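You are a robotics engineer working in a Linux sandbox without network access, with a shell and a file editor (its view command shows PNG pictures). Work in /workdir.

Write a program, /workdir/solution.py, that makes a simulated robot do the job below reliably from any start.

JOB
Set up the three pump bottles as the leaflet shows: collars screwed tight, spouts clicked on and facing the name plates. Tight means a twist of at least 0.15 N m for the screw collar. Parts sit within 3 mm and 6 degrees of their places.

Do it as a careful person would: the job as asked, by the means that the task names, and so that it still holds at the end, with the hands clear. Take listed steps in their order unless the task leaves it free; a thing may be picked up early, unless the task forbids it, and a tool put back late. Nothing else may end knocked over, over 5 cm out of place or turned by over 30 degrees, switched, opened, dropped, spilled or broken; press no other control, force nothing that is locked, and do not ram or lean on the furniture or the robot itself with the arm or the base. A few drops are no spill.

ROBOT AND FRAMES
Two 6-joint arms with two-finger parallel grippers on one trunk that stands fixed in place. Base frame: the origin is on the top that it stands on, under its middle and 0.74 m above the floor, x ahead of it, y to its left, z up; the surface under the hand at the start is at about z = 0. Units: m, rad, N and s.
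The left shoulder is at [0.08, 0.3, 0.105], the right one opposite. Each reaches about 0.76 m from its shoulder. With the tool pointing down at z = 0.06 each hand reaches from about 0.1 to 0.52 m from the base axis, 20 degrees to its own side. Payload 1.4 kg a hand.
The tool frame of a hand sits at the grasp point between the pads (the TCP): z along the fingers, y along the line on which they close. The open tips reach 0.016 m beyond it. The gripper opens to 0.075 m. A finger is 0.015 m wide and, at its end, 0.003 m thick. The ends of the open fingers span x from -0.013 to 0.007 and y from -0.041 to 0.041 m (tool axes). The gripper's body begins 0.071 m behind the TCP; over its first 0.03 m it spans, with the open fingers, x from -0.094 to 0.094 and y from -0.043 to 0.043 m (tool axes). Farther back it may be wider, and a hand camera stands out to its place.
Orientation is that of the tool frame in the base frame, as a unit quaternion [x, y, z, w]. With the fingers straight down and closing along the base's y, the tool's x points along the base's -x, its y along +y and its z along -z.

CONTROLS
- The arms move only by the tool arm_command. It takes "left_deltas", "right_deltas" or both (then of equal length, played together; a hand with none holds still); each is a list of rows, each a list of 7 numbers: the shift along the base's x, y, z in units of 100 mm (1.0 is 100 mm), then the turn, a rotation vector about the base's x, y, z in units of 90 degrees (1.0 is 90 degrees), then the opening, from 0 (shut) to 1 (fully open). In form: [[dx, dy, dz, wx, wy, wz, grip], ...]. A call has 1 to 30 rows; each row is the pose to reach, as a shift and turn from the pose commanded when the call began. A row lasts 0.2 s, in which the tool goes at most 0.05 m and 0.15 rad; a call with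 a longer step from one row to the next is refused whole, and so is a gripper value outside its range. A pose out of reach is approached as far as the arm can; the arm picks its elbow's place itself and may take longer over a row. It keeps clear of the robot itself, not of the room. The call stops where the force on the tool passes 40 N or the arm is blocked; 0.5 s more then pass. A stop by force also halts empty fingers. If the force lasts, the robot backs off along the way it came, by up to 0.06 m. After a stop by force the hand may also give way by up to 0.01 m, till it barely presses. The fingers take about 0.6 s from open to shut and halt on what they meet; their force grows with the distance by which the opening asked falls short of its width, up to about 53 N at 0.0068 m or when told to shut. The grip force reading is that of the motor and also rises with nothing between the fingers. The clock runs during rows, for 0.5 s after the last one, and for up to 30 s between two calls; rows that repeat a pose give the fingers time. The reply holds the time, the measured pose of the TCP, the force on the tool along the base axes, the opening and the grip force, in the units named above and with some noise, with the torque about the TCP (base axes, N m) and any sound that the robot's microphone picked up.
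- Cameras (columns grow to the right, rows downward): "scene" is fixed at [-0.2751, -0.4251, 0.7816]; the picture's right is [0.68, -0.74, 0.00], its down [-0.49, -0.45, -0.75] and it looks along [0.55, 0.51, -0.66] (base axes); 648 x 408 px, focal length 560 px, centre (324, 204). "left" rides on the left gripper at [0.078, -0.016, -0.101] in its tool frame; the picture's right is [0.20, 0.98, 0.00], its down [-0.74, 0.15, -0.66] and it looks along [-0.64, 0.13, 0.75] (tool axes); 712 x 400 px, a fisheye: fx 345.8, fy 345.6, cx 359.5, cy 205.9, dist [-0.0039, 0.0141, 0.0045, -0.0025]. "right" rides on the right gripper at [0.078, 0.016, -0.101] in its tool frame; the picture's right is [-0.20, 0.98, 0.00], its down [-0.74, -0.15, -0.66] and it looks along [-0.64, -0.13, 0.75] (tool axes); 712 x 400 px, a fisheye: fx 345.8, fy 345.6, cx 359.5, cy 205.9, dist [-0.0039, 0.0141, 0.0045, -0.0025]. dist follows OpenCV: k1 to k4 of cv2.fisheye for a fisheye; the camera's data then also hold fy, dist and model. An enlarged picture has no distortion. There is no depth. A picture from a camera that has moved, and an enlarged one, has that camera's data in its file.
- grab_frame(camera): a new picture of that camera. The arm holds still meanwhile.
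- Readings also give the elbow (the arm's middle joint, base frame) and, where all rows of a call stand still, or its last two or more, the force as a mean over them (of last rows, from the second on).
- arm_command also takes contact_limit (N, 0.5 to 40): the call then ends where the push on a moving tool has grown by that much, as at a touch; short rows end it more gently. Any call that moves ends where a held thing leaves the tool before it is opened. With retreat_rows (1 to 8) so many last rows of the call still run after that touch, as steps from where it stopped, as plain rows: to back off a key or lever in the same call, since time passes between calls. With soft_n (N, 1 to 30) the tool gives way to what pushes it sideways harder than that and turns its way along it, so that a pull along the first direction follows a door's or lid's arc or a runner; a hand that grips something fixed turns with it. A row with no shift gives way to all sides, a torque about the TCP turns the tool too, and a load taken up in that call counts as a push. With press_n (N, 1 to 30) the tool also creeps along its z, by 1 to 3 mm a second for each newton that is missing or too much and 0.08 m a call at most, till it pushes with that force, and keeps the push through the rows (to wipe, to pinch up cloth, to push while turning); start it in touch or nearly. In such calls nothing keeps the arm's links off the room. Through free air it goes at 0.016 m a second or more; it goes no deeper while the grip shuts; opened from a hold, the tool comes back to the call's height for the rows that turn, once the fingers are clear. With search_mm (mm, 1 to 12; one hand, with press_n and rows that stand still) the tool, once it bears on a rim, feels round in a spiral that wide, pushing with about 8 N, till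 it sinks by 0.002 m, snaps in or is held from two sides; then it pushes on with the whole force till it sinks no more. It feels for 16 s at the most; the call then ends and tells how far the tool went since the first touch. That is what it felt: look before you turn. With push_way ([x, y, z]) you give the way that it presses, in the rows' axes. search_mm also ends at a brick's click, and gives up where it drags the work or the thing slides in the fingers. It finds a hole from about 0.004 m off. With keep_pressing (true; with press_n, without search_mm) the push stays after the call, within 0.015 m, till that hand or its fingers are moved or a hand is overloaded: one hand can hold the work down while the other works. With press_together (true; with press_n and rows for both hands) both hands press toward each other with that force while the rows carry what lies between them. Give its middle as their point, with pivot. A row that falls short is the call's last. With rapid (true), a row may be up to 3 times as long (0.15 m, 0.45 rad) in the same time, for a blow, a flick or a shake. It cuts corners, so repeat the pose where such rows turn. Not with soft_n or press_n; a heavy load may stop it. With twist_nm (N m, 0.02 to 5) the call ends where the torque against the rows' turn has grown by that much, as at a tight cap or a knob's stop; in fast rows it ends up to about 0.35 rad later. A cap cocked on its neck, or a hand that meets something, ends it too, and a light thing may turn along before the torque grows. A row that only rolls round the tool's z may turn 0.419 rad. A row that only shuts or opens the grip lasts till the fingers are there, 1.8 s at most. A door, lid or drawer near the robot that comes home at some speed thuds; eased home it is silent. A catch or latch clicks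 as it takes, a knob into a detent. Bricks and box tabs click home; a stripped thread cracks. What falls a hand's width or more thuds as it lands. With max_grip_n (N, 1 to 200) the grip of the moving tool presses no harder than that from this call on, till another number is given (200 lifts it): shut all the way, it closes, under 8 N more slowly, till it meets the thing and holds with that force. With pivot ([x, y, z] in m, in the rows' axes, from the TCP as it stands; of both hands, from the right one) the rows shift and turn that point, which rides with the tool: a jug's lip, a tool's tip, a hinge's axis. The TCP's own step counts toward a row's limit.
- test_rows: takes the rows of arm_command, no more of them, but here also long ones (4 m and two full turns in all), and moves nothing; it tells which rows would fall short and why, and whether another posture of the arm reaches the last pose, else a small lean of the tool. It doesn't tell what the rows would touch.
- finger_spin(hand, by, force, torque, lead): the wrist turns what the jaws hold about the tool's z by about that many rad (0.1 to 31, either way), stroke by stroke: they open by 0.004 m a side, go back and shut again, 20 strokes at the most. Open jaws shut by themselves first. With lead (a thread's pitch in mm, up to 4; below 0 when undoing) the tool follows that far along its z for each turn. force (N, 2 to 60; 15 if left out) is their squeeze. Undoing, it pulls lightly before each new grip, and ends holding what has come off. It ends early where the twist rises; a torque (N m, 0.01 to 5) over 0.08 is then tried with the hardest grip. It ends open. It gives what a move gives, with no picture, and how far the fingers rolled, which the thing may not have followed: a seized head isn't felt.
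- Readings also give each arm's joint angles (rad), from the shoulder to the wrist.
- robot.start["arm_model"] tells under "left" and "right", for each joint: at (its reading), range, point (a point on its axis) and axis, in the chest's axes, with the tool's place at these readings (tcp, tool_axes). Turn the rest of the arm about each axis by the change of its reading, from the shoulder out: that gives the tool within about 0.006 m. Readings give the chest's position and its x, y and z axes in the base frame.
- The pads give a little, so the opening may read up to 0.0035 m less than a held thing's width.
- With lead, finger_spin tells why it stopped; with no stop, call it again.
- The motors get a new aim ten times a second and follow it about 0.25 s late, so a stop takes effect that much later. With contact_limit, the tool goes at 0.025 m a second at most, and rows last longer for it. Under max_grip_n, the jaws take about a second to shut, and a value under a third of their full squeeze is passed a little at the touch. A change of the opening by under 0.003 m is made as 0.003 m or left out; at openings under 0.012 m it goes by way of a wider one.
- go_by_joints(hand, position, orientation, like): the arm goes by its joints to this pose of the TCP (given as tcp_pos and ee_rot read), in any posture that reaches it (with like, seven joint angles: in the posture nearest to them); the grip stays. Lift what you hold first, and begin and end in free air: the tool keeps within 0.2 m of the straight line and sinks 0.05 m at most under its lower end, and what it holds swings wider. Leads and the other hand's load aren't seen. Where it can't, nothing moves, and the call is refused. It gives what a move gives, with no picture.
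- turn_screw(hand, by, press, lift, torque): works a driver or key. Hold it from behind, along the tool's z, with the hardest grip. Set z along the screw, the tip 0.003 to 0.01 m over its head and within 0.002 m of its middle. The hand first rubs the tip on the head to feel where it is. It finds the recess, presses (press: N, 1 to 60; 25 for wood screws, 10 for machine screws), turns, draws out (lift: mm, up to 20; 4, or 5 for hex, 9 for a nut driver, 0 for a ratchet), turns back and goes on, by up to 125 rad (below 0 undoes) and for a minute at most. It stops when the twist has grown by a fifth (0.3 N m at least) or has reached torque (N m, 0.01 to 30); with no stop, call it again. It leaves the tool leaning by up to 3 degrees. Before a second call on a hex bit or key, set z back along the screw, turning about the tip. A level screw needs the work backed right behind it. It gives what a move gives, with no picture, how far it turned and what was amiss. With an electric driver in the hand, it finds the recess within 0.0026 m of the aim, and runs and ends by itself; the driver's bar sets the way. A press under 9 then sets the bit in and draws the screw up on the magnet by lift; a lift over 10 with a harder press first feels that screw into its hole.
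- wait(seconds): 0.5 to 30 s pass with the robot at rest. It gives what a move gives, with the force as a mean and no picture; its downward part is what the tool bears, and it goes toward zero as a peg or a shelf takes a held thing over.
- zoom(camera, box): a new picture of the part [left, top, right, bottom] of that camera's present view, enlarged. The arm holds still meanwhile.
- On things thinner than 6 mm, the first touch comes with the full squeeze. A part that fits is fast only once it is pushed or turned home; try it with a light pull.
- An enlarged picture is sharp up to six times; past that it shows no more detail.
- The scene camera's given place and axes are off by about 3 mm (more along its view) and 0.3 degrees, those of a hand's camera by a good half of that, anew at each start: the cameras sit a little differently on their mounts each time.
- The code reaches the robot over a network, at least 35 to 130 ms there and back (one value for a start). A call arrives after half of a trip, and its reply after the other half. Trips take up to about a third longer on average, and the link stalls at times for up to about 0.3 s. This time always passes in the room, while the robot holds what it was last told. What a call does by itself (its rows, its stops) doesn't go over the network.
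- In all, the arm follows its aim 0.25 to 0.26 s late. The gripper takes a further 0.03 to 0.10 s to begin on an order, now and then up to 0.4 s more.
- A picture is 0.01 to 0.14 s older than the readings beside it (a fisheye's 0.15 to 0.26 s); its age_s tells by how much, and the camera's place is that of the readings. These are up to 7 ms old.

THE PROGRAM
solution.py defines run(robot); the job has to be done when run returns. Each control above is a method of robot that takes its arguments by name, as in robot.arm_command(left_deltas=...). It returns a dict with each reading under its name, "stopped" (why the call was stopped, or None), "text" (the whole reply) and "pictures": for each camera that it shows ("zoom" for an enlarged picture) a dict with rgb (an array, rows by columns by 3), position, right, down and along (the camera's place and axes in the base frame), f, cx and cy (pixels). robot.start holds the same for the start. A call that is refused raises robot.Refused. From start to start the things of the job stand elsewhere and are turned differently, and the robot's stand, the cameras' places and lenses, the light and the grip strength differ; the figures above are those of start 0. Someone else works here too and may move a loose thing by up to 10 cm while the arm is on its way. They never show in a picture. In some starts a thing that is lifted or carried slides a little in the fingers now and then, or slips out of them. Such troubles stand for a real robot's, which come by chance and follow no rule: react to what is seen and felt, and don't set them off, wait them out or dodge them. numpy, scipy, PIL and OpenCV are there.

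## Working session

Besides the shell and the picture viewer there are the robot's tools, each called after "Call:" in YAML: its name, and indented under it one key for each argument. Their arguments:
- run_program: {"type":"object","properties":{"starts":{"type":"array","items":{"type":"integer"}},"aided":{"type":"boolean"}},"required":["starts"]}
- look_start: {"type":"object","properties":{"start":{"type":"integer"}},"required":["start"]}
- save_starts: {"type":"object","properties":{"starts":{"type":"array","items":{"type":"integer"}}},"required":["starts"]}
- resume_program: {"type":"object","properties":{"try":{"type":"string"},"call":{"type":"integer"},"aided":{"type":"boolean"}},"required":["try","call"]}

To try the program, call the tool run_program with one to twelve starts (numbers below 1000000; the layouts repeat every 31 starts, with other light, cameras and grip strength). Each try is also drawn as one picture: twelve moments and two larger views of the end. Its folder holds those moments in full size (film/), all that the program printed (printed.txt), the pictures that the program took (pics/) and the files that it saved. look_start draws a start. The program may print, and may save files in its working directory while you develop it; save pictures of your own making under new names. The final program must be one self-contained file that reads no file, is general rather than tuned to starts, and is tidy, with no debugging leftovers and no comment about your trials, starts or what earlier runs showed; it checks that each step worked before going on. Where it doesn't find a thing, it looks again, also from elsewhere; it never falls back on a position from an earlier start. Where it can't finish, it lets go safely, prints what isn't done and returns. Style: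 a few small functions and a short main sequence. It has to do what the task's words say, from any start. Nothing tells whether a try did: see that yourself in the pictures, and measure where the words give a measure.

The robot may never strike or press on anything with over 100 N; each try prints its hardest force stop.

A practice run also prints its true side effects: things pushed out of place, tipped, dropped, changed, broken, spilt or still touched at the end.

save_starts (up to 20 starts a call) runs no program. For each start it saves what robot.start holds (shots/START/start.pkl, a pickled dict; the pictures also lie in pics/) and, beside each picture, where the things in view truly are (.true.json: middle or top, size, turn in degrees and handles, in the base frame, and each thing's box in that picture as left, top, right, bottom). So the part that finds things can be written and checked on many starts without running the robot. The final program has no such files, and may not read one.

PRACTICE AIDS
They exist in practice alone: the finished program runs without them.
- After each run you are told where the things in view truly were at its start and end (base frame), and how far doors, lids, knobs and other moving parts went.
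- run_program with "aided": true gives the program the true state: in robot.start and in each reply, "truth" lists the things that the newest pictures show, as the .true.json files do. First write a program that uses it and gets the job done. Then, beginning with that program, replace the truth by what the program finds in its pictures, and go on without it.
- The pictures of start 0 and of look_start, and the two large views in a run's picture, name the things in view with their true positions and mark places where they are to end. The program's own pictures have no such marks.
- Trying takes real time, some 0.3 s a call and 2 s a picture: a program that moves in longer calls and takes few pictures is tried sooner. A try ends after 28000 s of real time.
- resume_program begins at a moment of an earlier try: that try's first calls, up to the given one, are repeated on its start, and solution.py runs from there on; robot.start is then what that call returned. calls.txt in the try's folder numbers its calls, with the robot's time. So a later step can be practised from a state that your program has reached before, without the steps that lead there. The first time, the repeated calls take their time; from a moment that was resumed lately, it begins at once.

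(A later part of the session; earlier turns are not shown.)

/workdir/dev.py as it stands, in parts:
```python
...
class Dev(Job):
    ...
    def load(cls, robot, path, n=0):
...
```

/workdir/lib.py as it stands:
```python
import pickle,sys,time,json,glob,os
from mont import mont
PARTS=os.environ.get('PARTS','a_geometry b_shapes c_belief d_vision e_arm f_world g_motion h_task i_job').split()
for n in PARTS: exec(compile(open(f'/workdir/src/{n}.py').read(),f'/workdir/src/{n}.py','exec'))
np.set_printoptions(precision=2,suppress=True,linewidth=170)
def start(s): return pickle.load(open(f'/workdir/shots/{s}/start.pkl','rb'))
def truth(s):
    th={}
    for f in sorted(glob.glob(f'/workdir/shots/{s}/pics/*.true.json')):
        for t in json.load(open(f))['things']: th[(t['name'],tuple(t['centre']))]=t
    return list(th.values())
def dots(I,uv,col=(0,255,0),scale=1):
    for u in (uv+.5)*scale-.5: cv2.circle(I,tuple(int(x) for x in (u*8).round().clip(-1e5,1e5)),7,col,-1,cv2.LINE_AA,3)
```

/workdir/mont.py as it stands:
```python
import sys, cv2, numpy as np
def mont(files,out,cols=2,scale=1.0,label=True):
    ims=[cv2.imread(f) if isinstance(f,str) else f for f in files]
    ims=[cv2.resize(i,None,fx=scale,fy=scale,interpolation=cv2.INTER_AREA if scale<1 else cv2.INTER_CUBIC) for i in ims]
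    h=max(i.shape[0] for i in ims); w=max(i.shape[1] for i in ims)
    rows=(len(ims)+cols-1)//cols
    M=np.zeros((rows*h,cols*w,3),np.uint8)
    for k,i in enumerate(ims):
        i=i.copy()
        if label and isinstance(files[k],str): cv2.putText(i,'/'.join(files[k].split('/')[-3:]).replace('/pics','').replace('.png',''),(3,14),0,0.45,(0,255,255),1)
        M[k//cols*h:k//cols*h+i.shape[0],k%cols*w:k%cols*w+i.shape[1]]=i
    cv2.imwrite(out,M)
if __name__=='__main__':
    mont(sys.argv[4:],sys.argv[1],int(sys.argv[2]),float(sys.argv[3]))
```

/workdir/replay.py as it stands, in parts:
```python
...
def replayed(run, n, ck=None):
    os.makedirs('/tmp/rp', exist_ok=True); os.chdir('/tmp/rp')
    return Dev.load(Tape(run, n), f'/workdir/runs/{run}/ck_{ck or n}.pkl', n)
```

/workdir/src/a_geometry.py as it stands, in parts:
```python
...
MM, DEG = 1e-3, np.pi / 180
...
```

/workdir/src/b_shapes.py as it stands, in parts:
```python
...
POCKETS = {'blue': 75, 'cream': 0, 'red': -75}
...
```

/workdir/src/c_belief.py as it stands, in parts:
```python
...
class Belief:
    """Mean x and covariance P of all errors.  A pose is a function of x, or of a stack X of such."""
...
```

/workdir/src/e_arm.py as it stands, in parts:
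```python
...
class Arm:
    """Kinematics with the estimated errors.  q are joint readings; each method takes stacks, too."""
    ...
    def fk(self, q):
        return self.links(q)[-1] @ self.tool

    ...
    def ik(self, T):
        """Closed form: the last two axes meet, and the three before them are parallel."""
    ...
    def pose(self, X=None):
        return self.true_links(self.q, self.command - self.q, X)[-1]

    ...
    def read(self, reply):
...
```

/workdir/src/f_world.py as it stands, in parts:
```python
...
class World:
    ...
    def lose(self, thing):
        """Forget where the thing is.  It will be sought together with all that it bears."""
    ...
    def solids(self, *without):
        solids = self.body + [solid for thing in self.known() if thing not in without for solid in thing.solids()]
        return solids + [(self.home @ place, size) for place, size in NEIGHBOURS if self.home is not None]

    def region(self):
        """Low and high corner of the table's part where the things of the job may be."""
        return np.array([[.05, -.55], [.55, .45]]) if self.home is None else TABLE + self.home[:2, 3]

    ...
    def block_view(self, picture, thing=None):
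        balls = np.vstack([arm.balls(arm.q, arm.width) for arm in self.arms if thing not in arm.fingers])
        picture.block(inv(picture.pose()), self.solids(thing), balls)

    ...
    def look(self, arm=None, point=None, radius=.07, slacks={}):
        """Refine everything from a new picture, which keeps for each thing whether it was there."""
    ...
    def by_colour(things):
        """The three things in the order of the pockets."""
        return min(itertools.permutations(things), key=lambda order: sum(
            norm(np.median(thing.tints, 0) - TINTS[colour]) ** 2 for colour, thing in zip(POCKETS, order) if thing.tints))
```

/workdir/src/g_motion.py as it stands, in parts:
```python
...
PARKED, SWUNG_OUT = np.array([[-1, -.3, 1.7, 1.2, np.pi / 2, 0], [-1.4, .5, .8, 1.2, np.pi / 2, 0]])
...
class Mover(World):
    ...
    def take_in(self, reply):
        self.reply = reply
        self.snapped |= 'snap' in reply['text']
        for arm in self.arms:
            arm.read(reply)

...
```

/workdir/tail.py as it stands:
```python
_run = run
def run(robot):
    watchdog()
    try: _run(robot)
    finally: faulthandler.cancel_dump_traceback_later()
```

```bash
cd /workdir; cat src/c_belief.py src/d_vision.py; ls runs/035_start0 | grep -v '^o0' ; ls runs/035_start0/film
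```

```text
# ---------------------------------------------------------------- the Kalman filter

class Belief:
    """Mean x and covariance P of all errors.  A pose is a function of x, or of a stack X of such."""

    def __init__(self):
        self.x, self.P = np.zeros(0), np.zeros((0, 0))

    def add(self, sigma):
        block = slice(len(self.x), len(self.x) + len(sigma))
        self.x, self.P = np.pad(self.x, (0, len(sigma))), np.pad(self.P, (0, len(sigma)))
        self.fade(block, 0, sigma)
        return block

    def fade(self, block, keep, sigma):
        self.x[block] *= keep
        self.P[block] *= np.c_[keep]
        self.P[:, block] *= keep
        self.P[block, block] += np.diag(np.square(sigma))

    def linear(self, function):
        """The pose at the mean, and how its twist changes with x."""
        T = function(self.x + 1e-6 * np.eye(len(self.x) + 1, len(self.x), -1))
        return T[0], twist(inv(T[0]) @ T[1:]).T / 1e-6

    def fuse(self, J, H, b):
        """Take in a measurement of J dx, given as information matrix H and vector b."""
        gain = self.P @ J.T @ inv(np.eye(len(H)) + H @ J @ self.P @ J.T)
        self.x = self.x + gain @ b
        P = self.P - gain @ H @ J @ self.P
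        self.P = (P + P.T) / 2

    def pin(self, function, sigma):
        """Take in that the pose is the identity, to within sigma."""
        T, J = self.linear(function)
        H = np.diag(1 / np.square(sigma))
        self.fuse(J, H, H @ twist(inv(T)))


class Frame:
    """An uncertain pose that rides on a parent (None: the table).  Its errors turn about the pivot."""

    def __init__(self, belief, parent, rest, sigma, pivot=np.eye(4)):
        self.belief, self.block, self.pivot = belief, belief.add(sigma), pivot
        self.parent, self.rest = parent, rest

    def pose(self, X=None):
        T = self.rest @ self.pivot @ moved((self.belief.x if X is None else X)[..., self.block]) @ inv(self.pivot)
        return T if self.parent is None else self.parent.pose(X) @ T

    def seen_from(self, other):
        return self.pose if other is None else lambda X=None: inv(other.pose(X)) @ self.pose(X)

    def put(self, parent, rest, sigma):
        self.parent, self.rest = parent, rest
        self.belief.fade(self.block, 0, sigma)

    def loosen(self, sigma):
        self.belief.fade(self.block, 1, sigma)

    def attach(self, parent, sigma):
        """Change the parent and keep the pose."""
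        rest, J = self.belief.linear(lambda X: self.seen_from(parent)(X) @ self.pivot)
        change = np.eye(J.shape[1])
        change[self.block] = J
        self.belief.P = change @ self.belief.P @ change.T
        self.belief.x[self.block] = 0
        self.parent, self.rest = parent, rest @ inv(self.pivot)
        self.loosen(sigma)


class Thing(Frame):
    def __init__(self, belief, name, shape, parent=None):
        super().__init__(belief, parent, None, doubt(.1), shape.centre)
        self.name, self.shape, self.sought, self.tints = name, shape, shape, []

    def known(self):
        return self.rest is not None and (not isinstance(self.parent, Thing) or self.parent.known())

    def base(self):
        """What stands on the table: the thing itself, or the one that bears it."""
        return self.parent.base() if isinstance(self.parent, Thing) else self

    def middle(self):
        return apply(self.pose(), self.shape.middle[None])[0]

    def halo(self):
        """Points just outside the thing's edges."""
        edges = self.shape.edges
        return apply(self.pose(), edges[:, :3] + 4 * MM * unit(edges[:, 6:9] + edges[:, 9:12]))

    def solids(self):
        T = self.pose()
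        return [(T @ place, size) for place, size in self.shape.solids]


# ---------------------------------------------------------------- fitting shapes to pictures

# Information matrix and vector, the twist found, the share of edges that agree, and the share in view.
Fit = collections.namedtuple('Fit', 'H b twist agreement shown')


def camera_pose(data):
    axes = Rotation.from_matrix(np.c_[data['right'], data['down'], data['along']])
    return pose(data['position'], axes.as_rotvec())


def thinned(rows, limit):
    return rows[np.linspace(0, len(rows) - 1, min(limit, len(rows))).astype(int)]


class Picture:
    """All poses and points here are in the camera's frame."""

    def __init__(self, data):
        self.data, self.f, self.size = data, data['f'], np.array(data['rgb'].shape[1::-1])
        image = cv2.GaussianBlur(16 * np.sqrt(data['rgb'].astype(np.float32) + 4), (0, 0), 1)
        self.dx, self.dy = (cv2.Sobel(image, -1, i, 1 - i, scale=1 / 8) for i in (1, 0))
        self.smooth, self.white = cv2.blur(data['rgb'], (3, 3)), 0
        self.maps, self.solids, self.balls = {}, [], np.zeros((0, 4))

    def project(self, points):
        data, scale = self.data, 1 / np.maximum(points[..., 2], 1e-3)
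        if 'dist' in data:
            radius = np.hypot(points[..., 0], points[..., 1]) + 1e-12
            angle = np.arctan2(radius, points[..., 2])
            scale = angle * np.polyval([*data['dist'][::-1], 1], angle ** 2) / radius
        return points[..., :2] * scale[..., None] * [self.f, data.get('fy', self.f)] + [data['cx'] - .5, data['cy'] - .5]

    def inside(self, points, margin=5):
        pixels = self.project(points)
        return (points[:, 2] > .3 * norm(points, axis=1)) & (pixels > margin).all(1) & (pixels < self.size - margin).all(1)

    def block(self, view, solids, balls):
        """Take note of what may hide things."""
        balls = placed(view, balls)
        self.solids = [(view @ place, size) for place, size in solids]
        self.balls = balls[norm(balls[:, :3], axis=1) > balls[:, 3] + .03]

    def clear(self, points):
        along = (points @ self.balls[:, :3].T / (points ** 2).sum(1)[:, None]).clip(0, 1)
        miss = norm(along[..., None] * points[:, None] - self.balls[:, :3], axis=2) - self.balls[:, 3]
        return (miss > MM).all(1) & ~hidden(np.zeros(3), points, self.solids, MM)

    def sees(self, points):
        shown = self.inside(points)
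        shown[shown] = self.clear(points[shown])
        return shown

    def visible(self, shape, T, limit=300):
        edges = shape.facing(inv(T)[:3, 3])
        shown = self.sees(apply(T, edges[:, :3]))
        return thinned(edges[shown], limit), shown.mean()

    def tints(self, points):
        """Log ratios of red and blue to green."""
        u, v = self.project(points).round().clip(0, self.size - 1).astype(int).T
        levels = np.log(self.smooth[v, u] + 4.)
        return levels[:, [0, 2]] - levels[:, 1:2] - self.white

    def outline(self, edges, T):
        """Pixels of the edge points and the edges' normals there."""
        pixels = self.project(apply(T, edges[:, :3]))
        along = unit(self.project(apply(T, edges[:, :3] + 1e-4 * edges[:, 3:6])) - pixels)
        return pixels, along[..., ::-1] * [-1, 1]

    def slopes(self, edges, T):
        """How far each edge point moves along its normal with each part of a twist of T."""
        pixels, normals = self.outline(edges, T)
        shifted = self.project(apply(T @ moved(1e-5 * np.eye(6)), edges[:, :3]))
        return ((shifted - pixels) * normals).sum(2).T / 1e-5

    @staticmethod
    def strength(dx, dy, cos, sin):
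        across, along = norm(dx * cos + dy * sin, axis=-1), norm(dy * cos - dx * sin, axis=-1)
        return np.maximum(across - along, 0)

    def edge_maps(self, blur):
        """For eight directions, how much nearer than usual each pixel is to an edge of that direction."""
        if not self.maps:
            self.maps[0] = []
            for cos, sin in np.float32(FACES[:8, :2]):
                m = self.strength(self.dx, self.dy, cos, sin)
                ahead, behind = (cv2.warpAffine(m, np.array([[1, 0, k * cos], [0, 1, k * sin]]), m.shape[::-1]) for k in (1, -1))
                self.maps[0].append((m > ahead) * (m >= behind) * m ** 2 / (m ** 2 + 4))
        if blur not in self.maps:
            near = [cv2.GaussianBlur(m, (0, 0), blur) for m in self.maps[0]]
            self.maps[blur] = np.minimum(np.array([m - cv2.blur(m, (10 * blur + 1,) * 2) for m in near]) * 2.5 * blur, .6)
        return self.maps[blur]

    def lookup(self, edges, T):
        pixels, normals = self.outline(edges, T)
        u, v = np.moveaxis(pixels.round().astype(int), -1, 0)
        return np.round(np.arctan2(normals[..., 1], normals[..., 0]) * 8 / np.pi).astype(int) % 8, v, u

    def agreement(self, maps, way, v, u):
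        v_in, u_in = v.clip(0, self.size[1] - 1), u.clip(0, self.size[0] - 1)
        return (maps[way, v_in, u_in] * (v == v_in) * (u == u_in)).mean(-1)

    def match(self, edges, T, sigma):
        """Offset along each normal to the best edge nearby, and its weight."""
        pixels, normals = self.outline(edges, T)
        steps = np.arange(-3 * sigma - 1, 3 * sigma + 1.1, .5)
        lines = [np.float32(pixels[:, None] + steps[:, None] * normals[:, None] + side * normals[:, None, ::-1] * [1, -1])
                 for side in (-1.5, 0, 1.5)]
        dx, dy = (sum(cv2.remap(g, line, None, cv2.INTER_LINEAR) for line in lines) / 3 for g in (self.dx, self.dy))
        profile = self.strength(dx, dy, normals[:, :1, None], normals[:, 1:, None])
        left, mid, right = profile[:, :-2], profile[:, 1:-1], profile[:, 2:]
        weight = (mid > left) * (mid >= right) * (mid > 1) * mid / (mid + 3) * np.exp(-.5 * (steps[1:-1] / sigma) ** 2)
        offset = steps[1:-1] + .25 * (left - right) / np.minimum(left - 2 * mid + right, -1e-6) * (weight > 0)
        best = np.arange(len(edges)), weight.argmax(1)
        return offset[best], weight[best]

    def search(self, edges, T, S):
        """The most likely twist of T under the prior covariance S, by narrowing a cloud of guesses."""
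        rng, G = np.random.default_rng(0), self.slopes(edges, T)
        root = np.linalg.cholesky(S + 1e-12 * np.eye(6))
        cloud = best = rng.standard_normal((3000, 6)) * 1.3
        for _ in range(6):
            spread = np.sqrt(np.mean((G @ root @ np.cov(cloud.T) * (G @ root)).sum(1)))
            if spread < 1.5:
                break
            maps = self.edge_maps(2 ** int(np.clip(np.log2(spread / 3), 0, 3)))
            merit = 60 * self.agreement(maps, *self.lookup(edges, T @ moved(cloud @ root.T))) - .5 * (cloud ** 2).sum(1)
            best = cloud[np.argsort(-merit)[:25]]
            cloud = np.repeat(best, 40, 0) + rng.multivariate_normal(np.zeros(6), .4 * np.cov(best.T), 1000)
        return root @ best[:5].mean(0) * (len(best) == 25)

    def fit(self, visible, T, S):
        """Fit edges near T, whose twist has the covariance S.  None if they are out of sight."""
        edges, _ = visible(T)
        if len(edges) < 12:
            return None
        d = self.search(thinned(edges, 100), T, S)
        fine = max(1, .3 * MM * self.f / np.median(norm(apply(T, edges[:, :3]), axis=1)))
        for sigma in np.r_[2, 1.5, np.ones(10)] * fine:
            place = T @ moved(d)
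            edges, shown = visible(place)
            if len(edges) < 12:
                return None
            (offset, weight), G = self.match(edges, place, sigma), self.slopes(edges, place)
            trust = weight * min(.5, 25 / len(edges)) / (.6 * fine) ** 2
            H, b = G.T * trust @ G, G.T * trust @ (offset + G @ d)
            d, last = S @ np.linalg.solve(np.eye(6) + H @ S, b), d
            if sigma == fine and (d - last) @ H @ (d - last) < .05:
                break
        return Fit(H, b, d, np.mean(weight > .25), shown)

    def scan(self, shape, view, region):
        """Poses on the table inside the region (low and high corner) where the shape may be, best first."""
        step, found, height = 3 * MM, [], inv(view)[2, 3]
        n = int(np.clip(.04 * height / step, 4, 14))
        tile = lattice([[-n, -n], [n, n]], 1) * step
        for x, y, _ in lattice(region + n * step, 2 * n * step):
            middle = np.array([[x, y, shape.middle[2]]])
            spots = apply(view, middle + tile)
            keep = (self.inside if shape is LEAFLET else self.sees)(spots) & (norm(spots, axis=1) < 2 * height + .05)
            if not keep.any():
                continue
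            du, dv = (self.project(spots[keep]) - self.project(apply(view, middle))).round().astype(int).T[..., None]
            maps = self.edge_maps(2 ** int(np.clip(np.log2(step * self.f / norm(spots[0])), shape.radius > .06, 2)))
            for rest in shape.rests:
                T = view @ at(x, y) @ rest
                way, v, u = self.lookup(thinned(shape.facing(inv(T)[:3, 3]), 90), T)
                scores = self.agreement(maps, way, v + dv, u + du)
                found.append((scores.max(), pose(tile[keep][scores.argmax()]) @ at(x, y) @ rest))
        best = []
        for score, T in sorted(found, key=lambda f: -f[0]):
            if len(best) < 10 and score > .05 and all(norm(T[:3, 3] - other[:3, 3]) > .02 for other in best):
                best.append(T)
        return best


calls.txt
ck_36.pkl
ck_492.pkl
film
film.png
log.pkl
pics
printed.txt
solution.py
00_0s.png
01_47s.png
02_94s.png
03_162s.png
04_267s.png
05_400s.png
06_626s.png
07_796s.png
08_961s.png
09_1142s.png
10_1282s.png
11_1461s.png
```

```bash
cd /workdir; python3 - <<'E'
import cv2,numpy as np
ims=[cv2.imread(p) for p in ['runs/035_start0/o0058.jpg','runs/035_start0/o0068.jpg','runs/035_start7/o0041.jpg','runs/035_start7/o0048.jpg','runs/035_start14/o0102.jpg','runs/035_start14/o0101.jpg']]
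ims=[cv2.resize(i,(712,420)) for i in ims]
cv2.imwrite('/tmp/a.png',np.vstack([np.hstack(ims[k:k+2]) for k in (0,2,4)]))
E
ls runs/035_start14/pics | sed -n 1,200p | tr '\n' ' ' | cut -c1-600
```

```text
000_left.json 000_left.png 000_right.json 000_right.png 000_scene.json 000_scene.png 001_scene.json 001_scene.png 002_zoom.json 002_zoom.png 004_zoom.json 004_zoom.png 005_zoom.json 005_zoom.png 006_zoom.json 006_zoom.png 008_zoom.json 008_zoom.png 009_zoom.json 009_zoom.png 010_zoom.json 010_zoom.png 011_zoom.json 011_zoom.png 012_zoom.json 012_zoom.png 013_zoom.json 013_zoom.png 015_zoom.json 015_zoom.png 016_zoom.json 016_zoom.png 017_zoom.json 017_zoom.png 024_left.json 024_left.png 026_left.json 026_left.png 030_right.json 030_right.png 033_right.json 033_right.png 034_scene.json 034_scen
```

View /tmp/a.png

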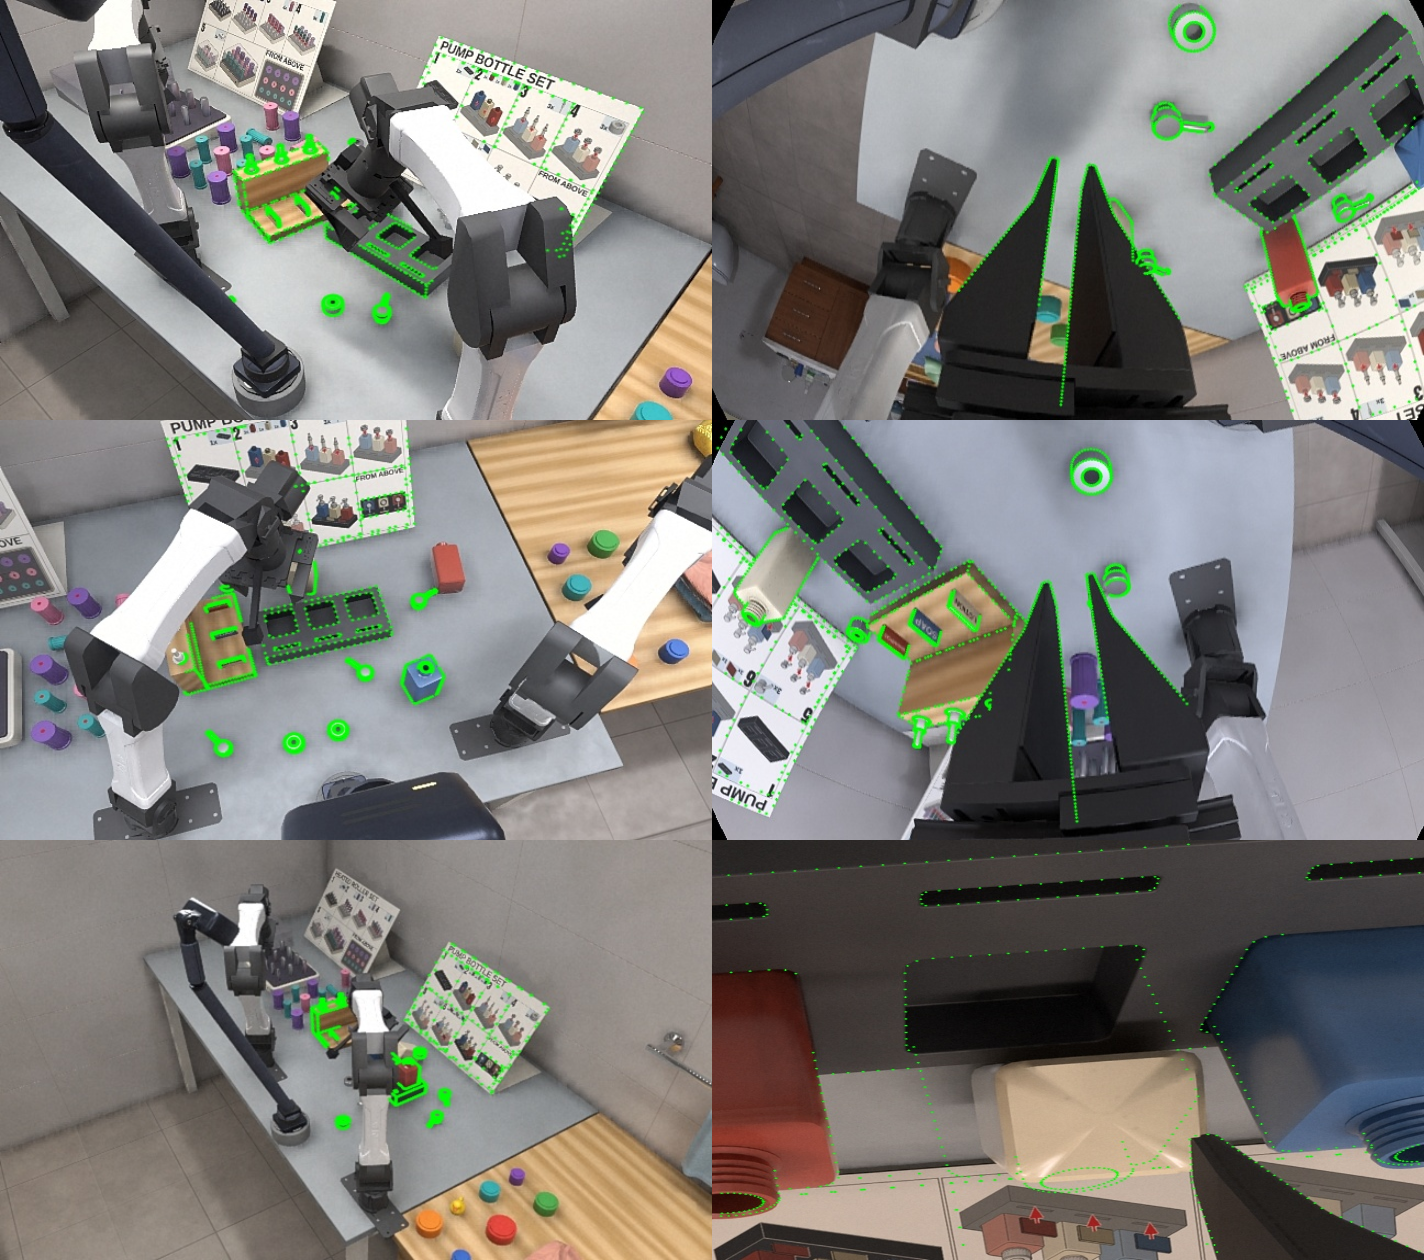

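```bash
cd /workdir; cat > t_11.py <<'E'
exec(open('lib.py').read())
log=pickle.load(open('runs/035_start11/log.pkl','rb'))
st=pickle.load(open('runs/035_start11/ck_163.pkl','rb'))
b=Belief(); a=Arm(b,st['start'],'left')
print(a.range/DEG, a.zero/DEG, a.straight/DEG)
for k,name,kw,r in log:
    if 171<=k<=175 and 'left_tcp_pos' in r:
        T=pose(r['left_tcp_pos'],Rotation.from_quat(r['left_ee_rot']).as_rotvec())
        print(k,r['left_tcp_pos'],a.ik(T)/DEG,np.array(r['left_joint angles'])/DEG)
E
python3 t_11.py; cat x21.py xr.py replay.py | head -90
```

```text
[[-148.  173.]
 [ -88.  118.]
 [   2.  175.]
 [ -88.   88.]
 [   2.  178.]
 [-118.  118.]] [ 0.53 24.67 76.09 79.41 89.2   0.89] [ 0.   24.67 76.09 79.24 90.    0.  ]
171 [0.4583, 0.1449, 0.109] [ 18.59   9.76 103.33  28.8   81.55  -5.96] [ 18.62   9.8    0.   103.3   28.82  81.59  -5.9 ]
172 [0.4574, 0.1415, 0.2067] [18.97 10.72 79.78 51.52 81.4  -5.66] [19.02 10.77  0.   79.7  51.51 81.42 -5.67]
174 [0.3452, -0.1393, 0.2322] [569.74 556.63 545.04 585.8  592.16 499.22] [ 54.09  41.02   0.    29.28  70.07  76.38 -16.5 ]
def lean_report(w):
    for arm in w.arms: w.park(arm)
    for colour in POCKETS:
        plate, seat = w.seated[PLATE, colour], w.seat(PLATE, colour)
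        plate.put(w.tray, seat.rest, np.array([1.5 * MM, .7 * MM, .2 * MM, .2 * DEG, 4 * DEG, DEG]))
        p = w.look(None, plate.middle(), .06)
        T = inv(seat.pose()) @ plate.pose()
        w.say('LEAN', colour, p.found[plate], twist(T), 'top', (apply(T, np.array([[0, 0, .032]]))[0, 0] / MM).round(1), w.truly(plate))
def run(robot):
    w = Dev.load(robot, f'/workdir/runs/{RUN}/ck_{N}.pkl', N)
    try:
        lean_report(w)
        for k in range(2):
            for colour in POCKETS:
                del w.seated[PLATE, colour]
                w.insist(w.install, w.plates)
            lean_report(w)
    except Exception:
        traceback.print_exc(file=sys.stdout)
    pickle.dump(Spy.log, open('log.pkl', 'wb'))
    print('\n' * 60)
RUN, N = '033_start2', 766
"""replay of a run's log: from replay import *; w = replayed('029_start0', 67)"""
import pickle, glob, json, os, sys
from lib import *
exec(compile(open('/workdir/dev.py').read(), '/workdir/dev.py', 'exec'))
def watchdog(s=0): pass
from PIL import Image
class Tape:
    Refused = RuntimeError
    def __init__(s, run, n):
        d = f'/workdir/runs/{run}'; s.L = {e[0]: e for e in pickle.load(open(d + '/log.pkl', 'rb'))}; s.n = n
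        pics = [f for f in sorted(glob.glob(d + '/pics/*.png'), key=lambda f: int(os.path.basename(f).split('_')[0])) if not os.path.basename(f).startswith('000')]
        calls = [k for k, e in s.L.items() if e[1] in ('zoom', 'grab_frame')]
        s.pics = dict(zip(calls[::-1], pics[::-1])); s.start = None
    def picture(s, n):
        f = s.pics[n]; d = json.load(open(f[:-3] + 'json')); d['rgb'] = np.array(Image.open(f).convert('RGB')); return d
    def __getattr__(s, name):
        def call(**k):
            s.n += 1; _, was, k0, r = s.L[s.n]; assert was == name, (s.n, was, name)
            r = dict(r, text='')
            if name in ('zoom', 'grab_frame'): r['pictures'] = {'zoom' if name == 'zoom' else k['camera']: s.picture(s.n)}
            return r
        return call
def replayed(run, n, ck=None):
    os.makedirs('/tmp/rp', exist_ok=True); os.chdir('/tmp/rp')
    return Dev.load(Tape(run, n), f'/workdir/runs/{run}/ck_{ck or n}.pkl', n)
```

```bash
cd /workdir; cat passive.py; cat ed.py build.sh; python3 - <<'E'
import pickle
for r,n in (('035_start0',58),('035_start7',41),('035_start14',102)):
    log=pickle.load(open(f'/workdir/runs/{r}/log.pkl','rb'))
    print(r,sum(1 for k,name,kw,_ in log if k>=n and name=='grab_frame'))
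    for k,name,kw,rep in log:
        if k>=n:
            ts=[t for t in rep.get('truth',[]) if 'bottle' in t['name'] and t['tilt']>20]
            if ts: print(ts[0]); break
E
```

```text
"""follow a run's log from a checkpoint, whatever the present code would decide"""
from replay import *
import re
Dev.overlay = lambda s, p: None
def true_of(w, th):
    ts = [t for t in w.robot.truth if th.name.split()[-1] in t['name'] and (th.shape is SPOUT or 'spout' not in t['name'])]
    return min(ts, key=lambda t: norm(np.array(t['centre']) - th.middle())) if ts else None
def play(run, first, report, last=10 ** 9):
    txt = open(f'/workdir/runs/{run}/printed.txt').read()
    picks = {int(m[1]): (m[2], np.array(m[3].split(), float) * MM) for m in re.finditer(r'^ *(\d+) +[\d.]+ PICK (.*?) \[(.*?)\]', txt, re.M)}
    n0 = min(n for n, (name, _) in picks.items() if name == first and os.path.exists(f'/workdir/runs/{run}/ck_{n}.pkl'))
    w = replayed(run, n0); tape = w.robot.r; w.say = lambda *a: 0; target = None
    while tape.n + 1 in tape.L and tape.n < last:
        if tape.n in picks:
            name, p = picks[tape.n]; target = min([t for t in w.known() if t.name == name], key=lambda t: norm(t.pose()[:3, 3] - p))
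        n, name, k, r = tape.L[tape.n + 1]
        if name in ('zoom', 'grab_frame'):
            arm = next((a for a in w.arms if a.name == k['camera']), None); zoom = name == 'zoom'
            point = (target or w.tray).middle() if zoom else None
            if arm and arm.held and zoom: w.jostle(arm) if hasattr(w, 'jostle') else arm.held.loosen(.5 * doubt(.3, .3, min(2, .06 / arm.held.shape.centre[2, 3]), .5))
            w.notes.clear()
            slacks = {target: w.slack(target) if hasattr(w, 'slack') else PUSHED} if target and arm and not arm.held and not zoom else {}
            p = World.look(w, arm, point, slacks=slacks); w.robot.n = tape.n
            report(w, n, arm, zoom, target, p)
            continue
        tape.n += 1; w.robot.n = tape.n; w.take_in(dict(r, text=''))
        for a in w.arms:
            rows = k.get(a.name + '_deltas')
            if name == 'go_by_joints' and k['hand'] == a.name: a.command = PARKED
            if rows is None: continue
            T0, row = a.fk(a.command), np.array(rows[-1]); T = pose(turn=row[3:6] * np.pi / 2) @ T0; T[:3, 3] = T0[:3, 3] + row[:3] / 10
            a.command = a.q if r['stopped'] else a.ik(T)
            if 'max_grip_n' in k and row[6] == 0 and k['max_grip_n'] < 60:
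                g = min(target.shape.grasps.reshape(-1, 4, 4), key=lambda g: norm(twist(inv(target.pose() @ g) @ a.pose())[3:]))
                w.hold(a, target, g)
            elif 'max_grip_n' in k and a.held:
                th, a.held = a.held, None
                if th.shape is PLATE:
                    seats = [w.seat(PLATE, c) for c in POCKETS] + [Seat(w.rack, s, 0, []) for s in RACK_SLOTS]
                    s = min(seats, key=lambda s: norm((s.pose() - th.pose())[:3, 3])); w.leave(th, s)
                else: th.attach(None, doubt(1, 1, 1, 1))
    return w
def sub(f,a,b):
    f='/workdir/src/'+f+'.py' if '.' not in f else f
    s=open(f).read(); assert s.count(a)==1,(f,a,s.count(a)); open(f,'w').write(s.replace(a,b))
def between(f,a,b,new):
    f='/workdir/src/'+f+'.py' if '.' not in f else f
    s=open(f).read(); assert s.count(a)==1,(f,a,s.count(a)); i=s.index(a); j=s.index(b,i+1) if b else len(s); open(f,'w').write(s[:i]+new+s[j:])
#!/bin/bash
# build.sh experiment.py : dev build
cd /workdir; cat src/[a-z]_*.py dev.py "$@" tail.py > solution.py; python3 -m py_compile solution.py && wc -l solution.py
035_start0 99
{'name': 'blue square bottle', 'centre': [0.43, 0.164, 0.042], 'size': [0.05, 0.05, 0.104], 'yaw': 126.0, 'tilt': 110, 'foot_top_z': [-0.005, 0.089]}
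035_start7 99
{'name': 'red square bottle', 'centre': [0.407, -0.298, 0.025], 'size': [0.05, 0.05, 0.104], 'yaw': 82.0, 'tilt': 90, 'foot_top_z': [0.0, 0.05]}
035_start14 99
{'name': 'cream square bottle', 'centre': [0.421, 0.081, 0.042], 'size': [0.05, 0.05, 0.104], 'yaw': 93.0, 'tilt': 126, 'foot_top_z': [-0.009, 0.094]}
```

```bash
cd /workdir; mkdir -p fall; cat > t_dumpfall.py <<'E'
from replay import *
Dev.overlay = lambda s, p: None
run, ck, drop = sys.argv[1], int(sys.argv[2]), int(sys.argv[3])
w = replayed(run, ck); tape = w.robot.r; w.say = lambda *a: 0
L = tape.L
tr = [t for k in range(drop, drop + 80) for t in L[k][3].get('truth', []) if 'bottle' in t['name'] and t['tilt'] > 20][0]
col = tr['name'].split()[0]
b = w.by_colour(w.bottles)[list(POCKETS).index(col)]; w.lose(b)
out = []
while tape.n + 1 in L and len(out) < 32:
    n, name, k, r = L[tape.n + 1]
    if name == 'grab_frame' and n > drop:
        arm = next((a for a in w.arms if a.name == k['camera']), None)
        p = World.look(w, arm); w.robot.n = tape.n; w.block_view(p)
        out.append(dict(n=n, data=p.data, pose=p.pose(), solids=w.solids(), psolids=p.solids, pballs=p.balls, region=w.region(), truth=tr, white=p.white,
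                        known=[(w.things.index(t), t.pose()) for t in w.known()]))
        continue
    tape.n += 1; w.robot.n = tape.n
    if name in ('zoom', 'grab_frame'): continue
    w.take_in(dict(r, text=''))
    for a in w.arms:
        rows = k.get(a.name + '_deltas')
        if name == 'go_by_joints' and k['hand'] == a.name: a.command = PARKED
        if rows is None: continue
        T0, row = a.fk(a.command), np.array(rows[-1]); T = pose(turn=row[3:6] * np.pi / 2) @ T0; T[:3, 3] = T0[:3, 3] + row[:3] / 10
        a.command = a.q if r['stopped'] else a.ik(T)
pickle.dump(out, open(f'/workdir/fall/{run}.pkl', 'wb')); print(run, len(out))
E
ls runs/035_start14/ck* runs/035_start7/ck*; (python3 t_dumpfall.py 035_start0 36 48 & python3 t_dumpfall.py 035_start7 22 31; wait; python3 t_dumpfall.py 035_start14 81 92) 2>&1 | tail
```

```text
runs/035_start14/ck_30.pkl
runs/035_start14/ck_490.pkl
runs/035_start14/ck_55.pkl
runs/035_start14/ck_81.pkl
runs/035_start7/ck_22.pkl
runs/035_start7/ck_406.pkl
035_start0 32
035_start7 32
035_start14 32
```

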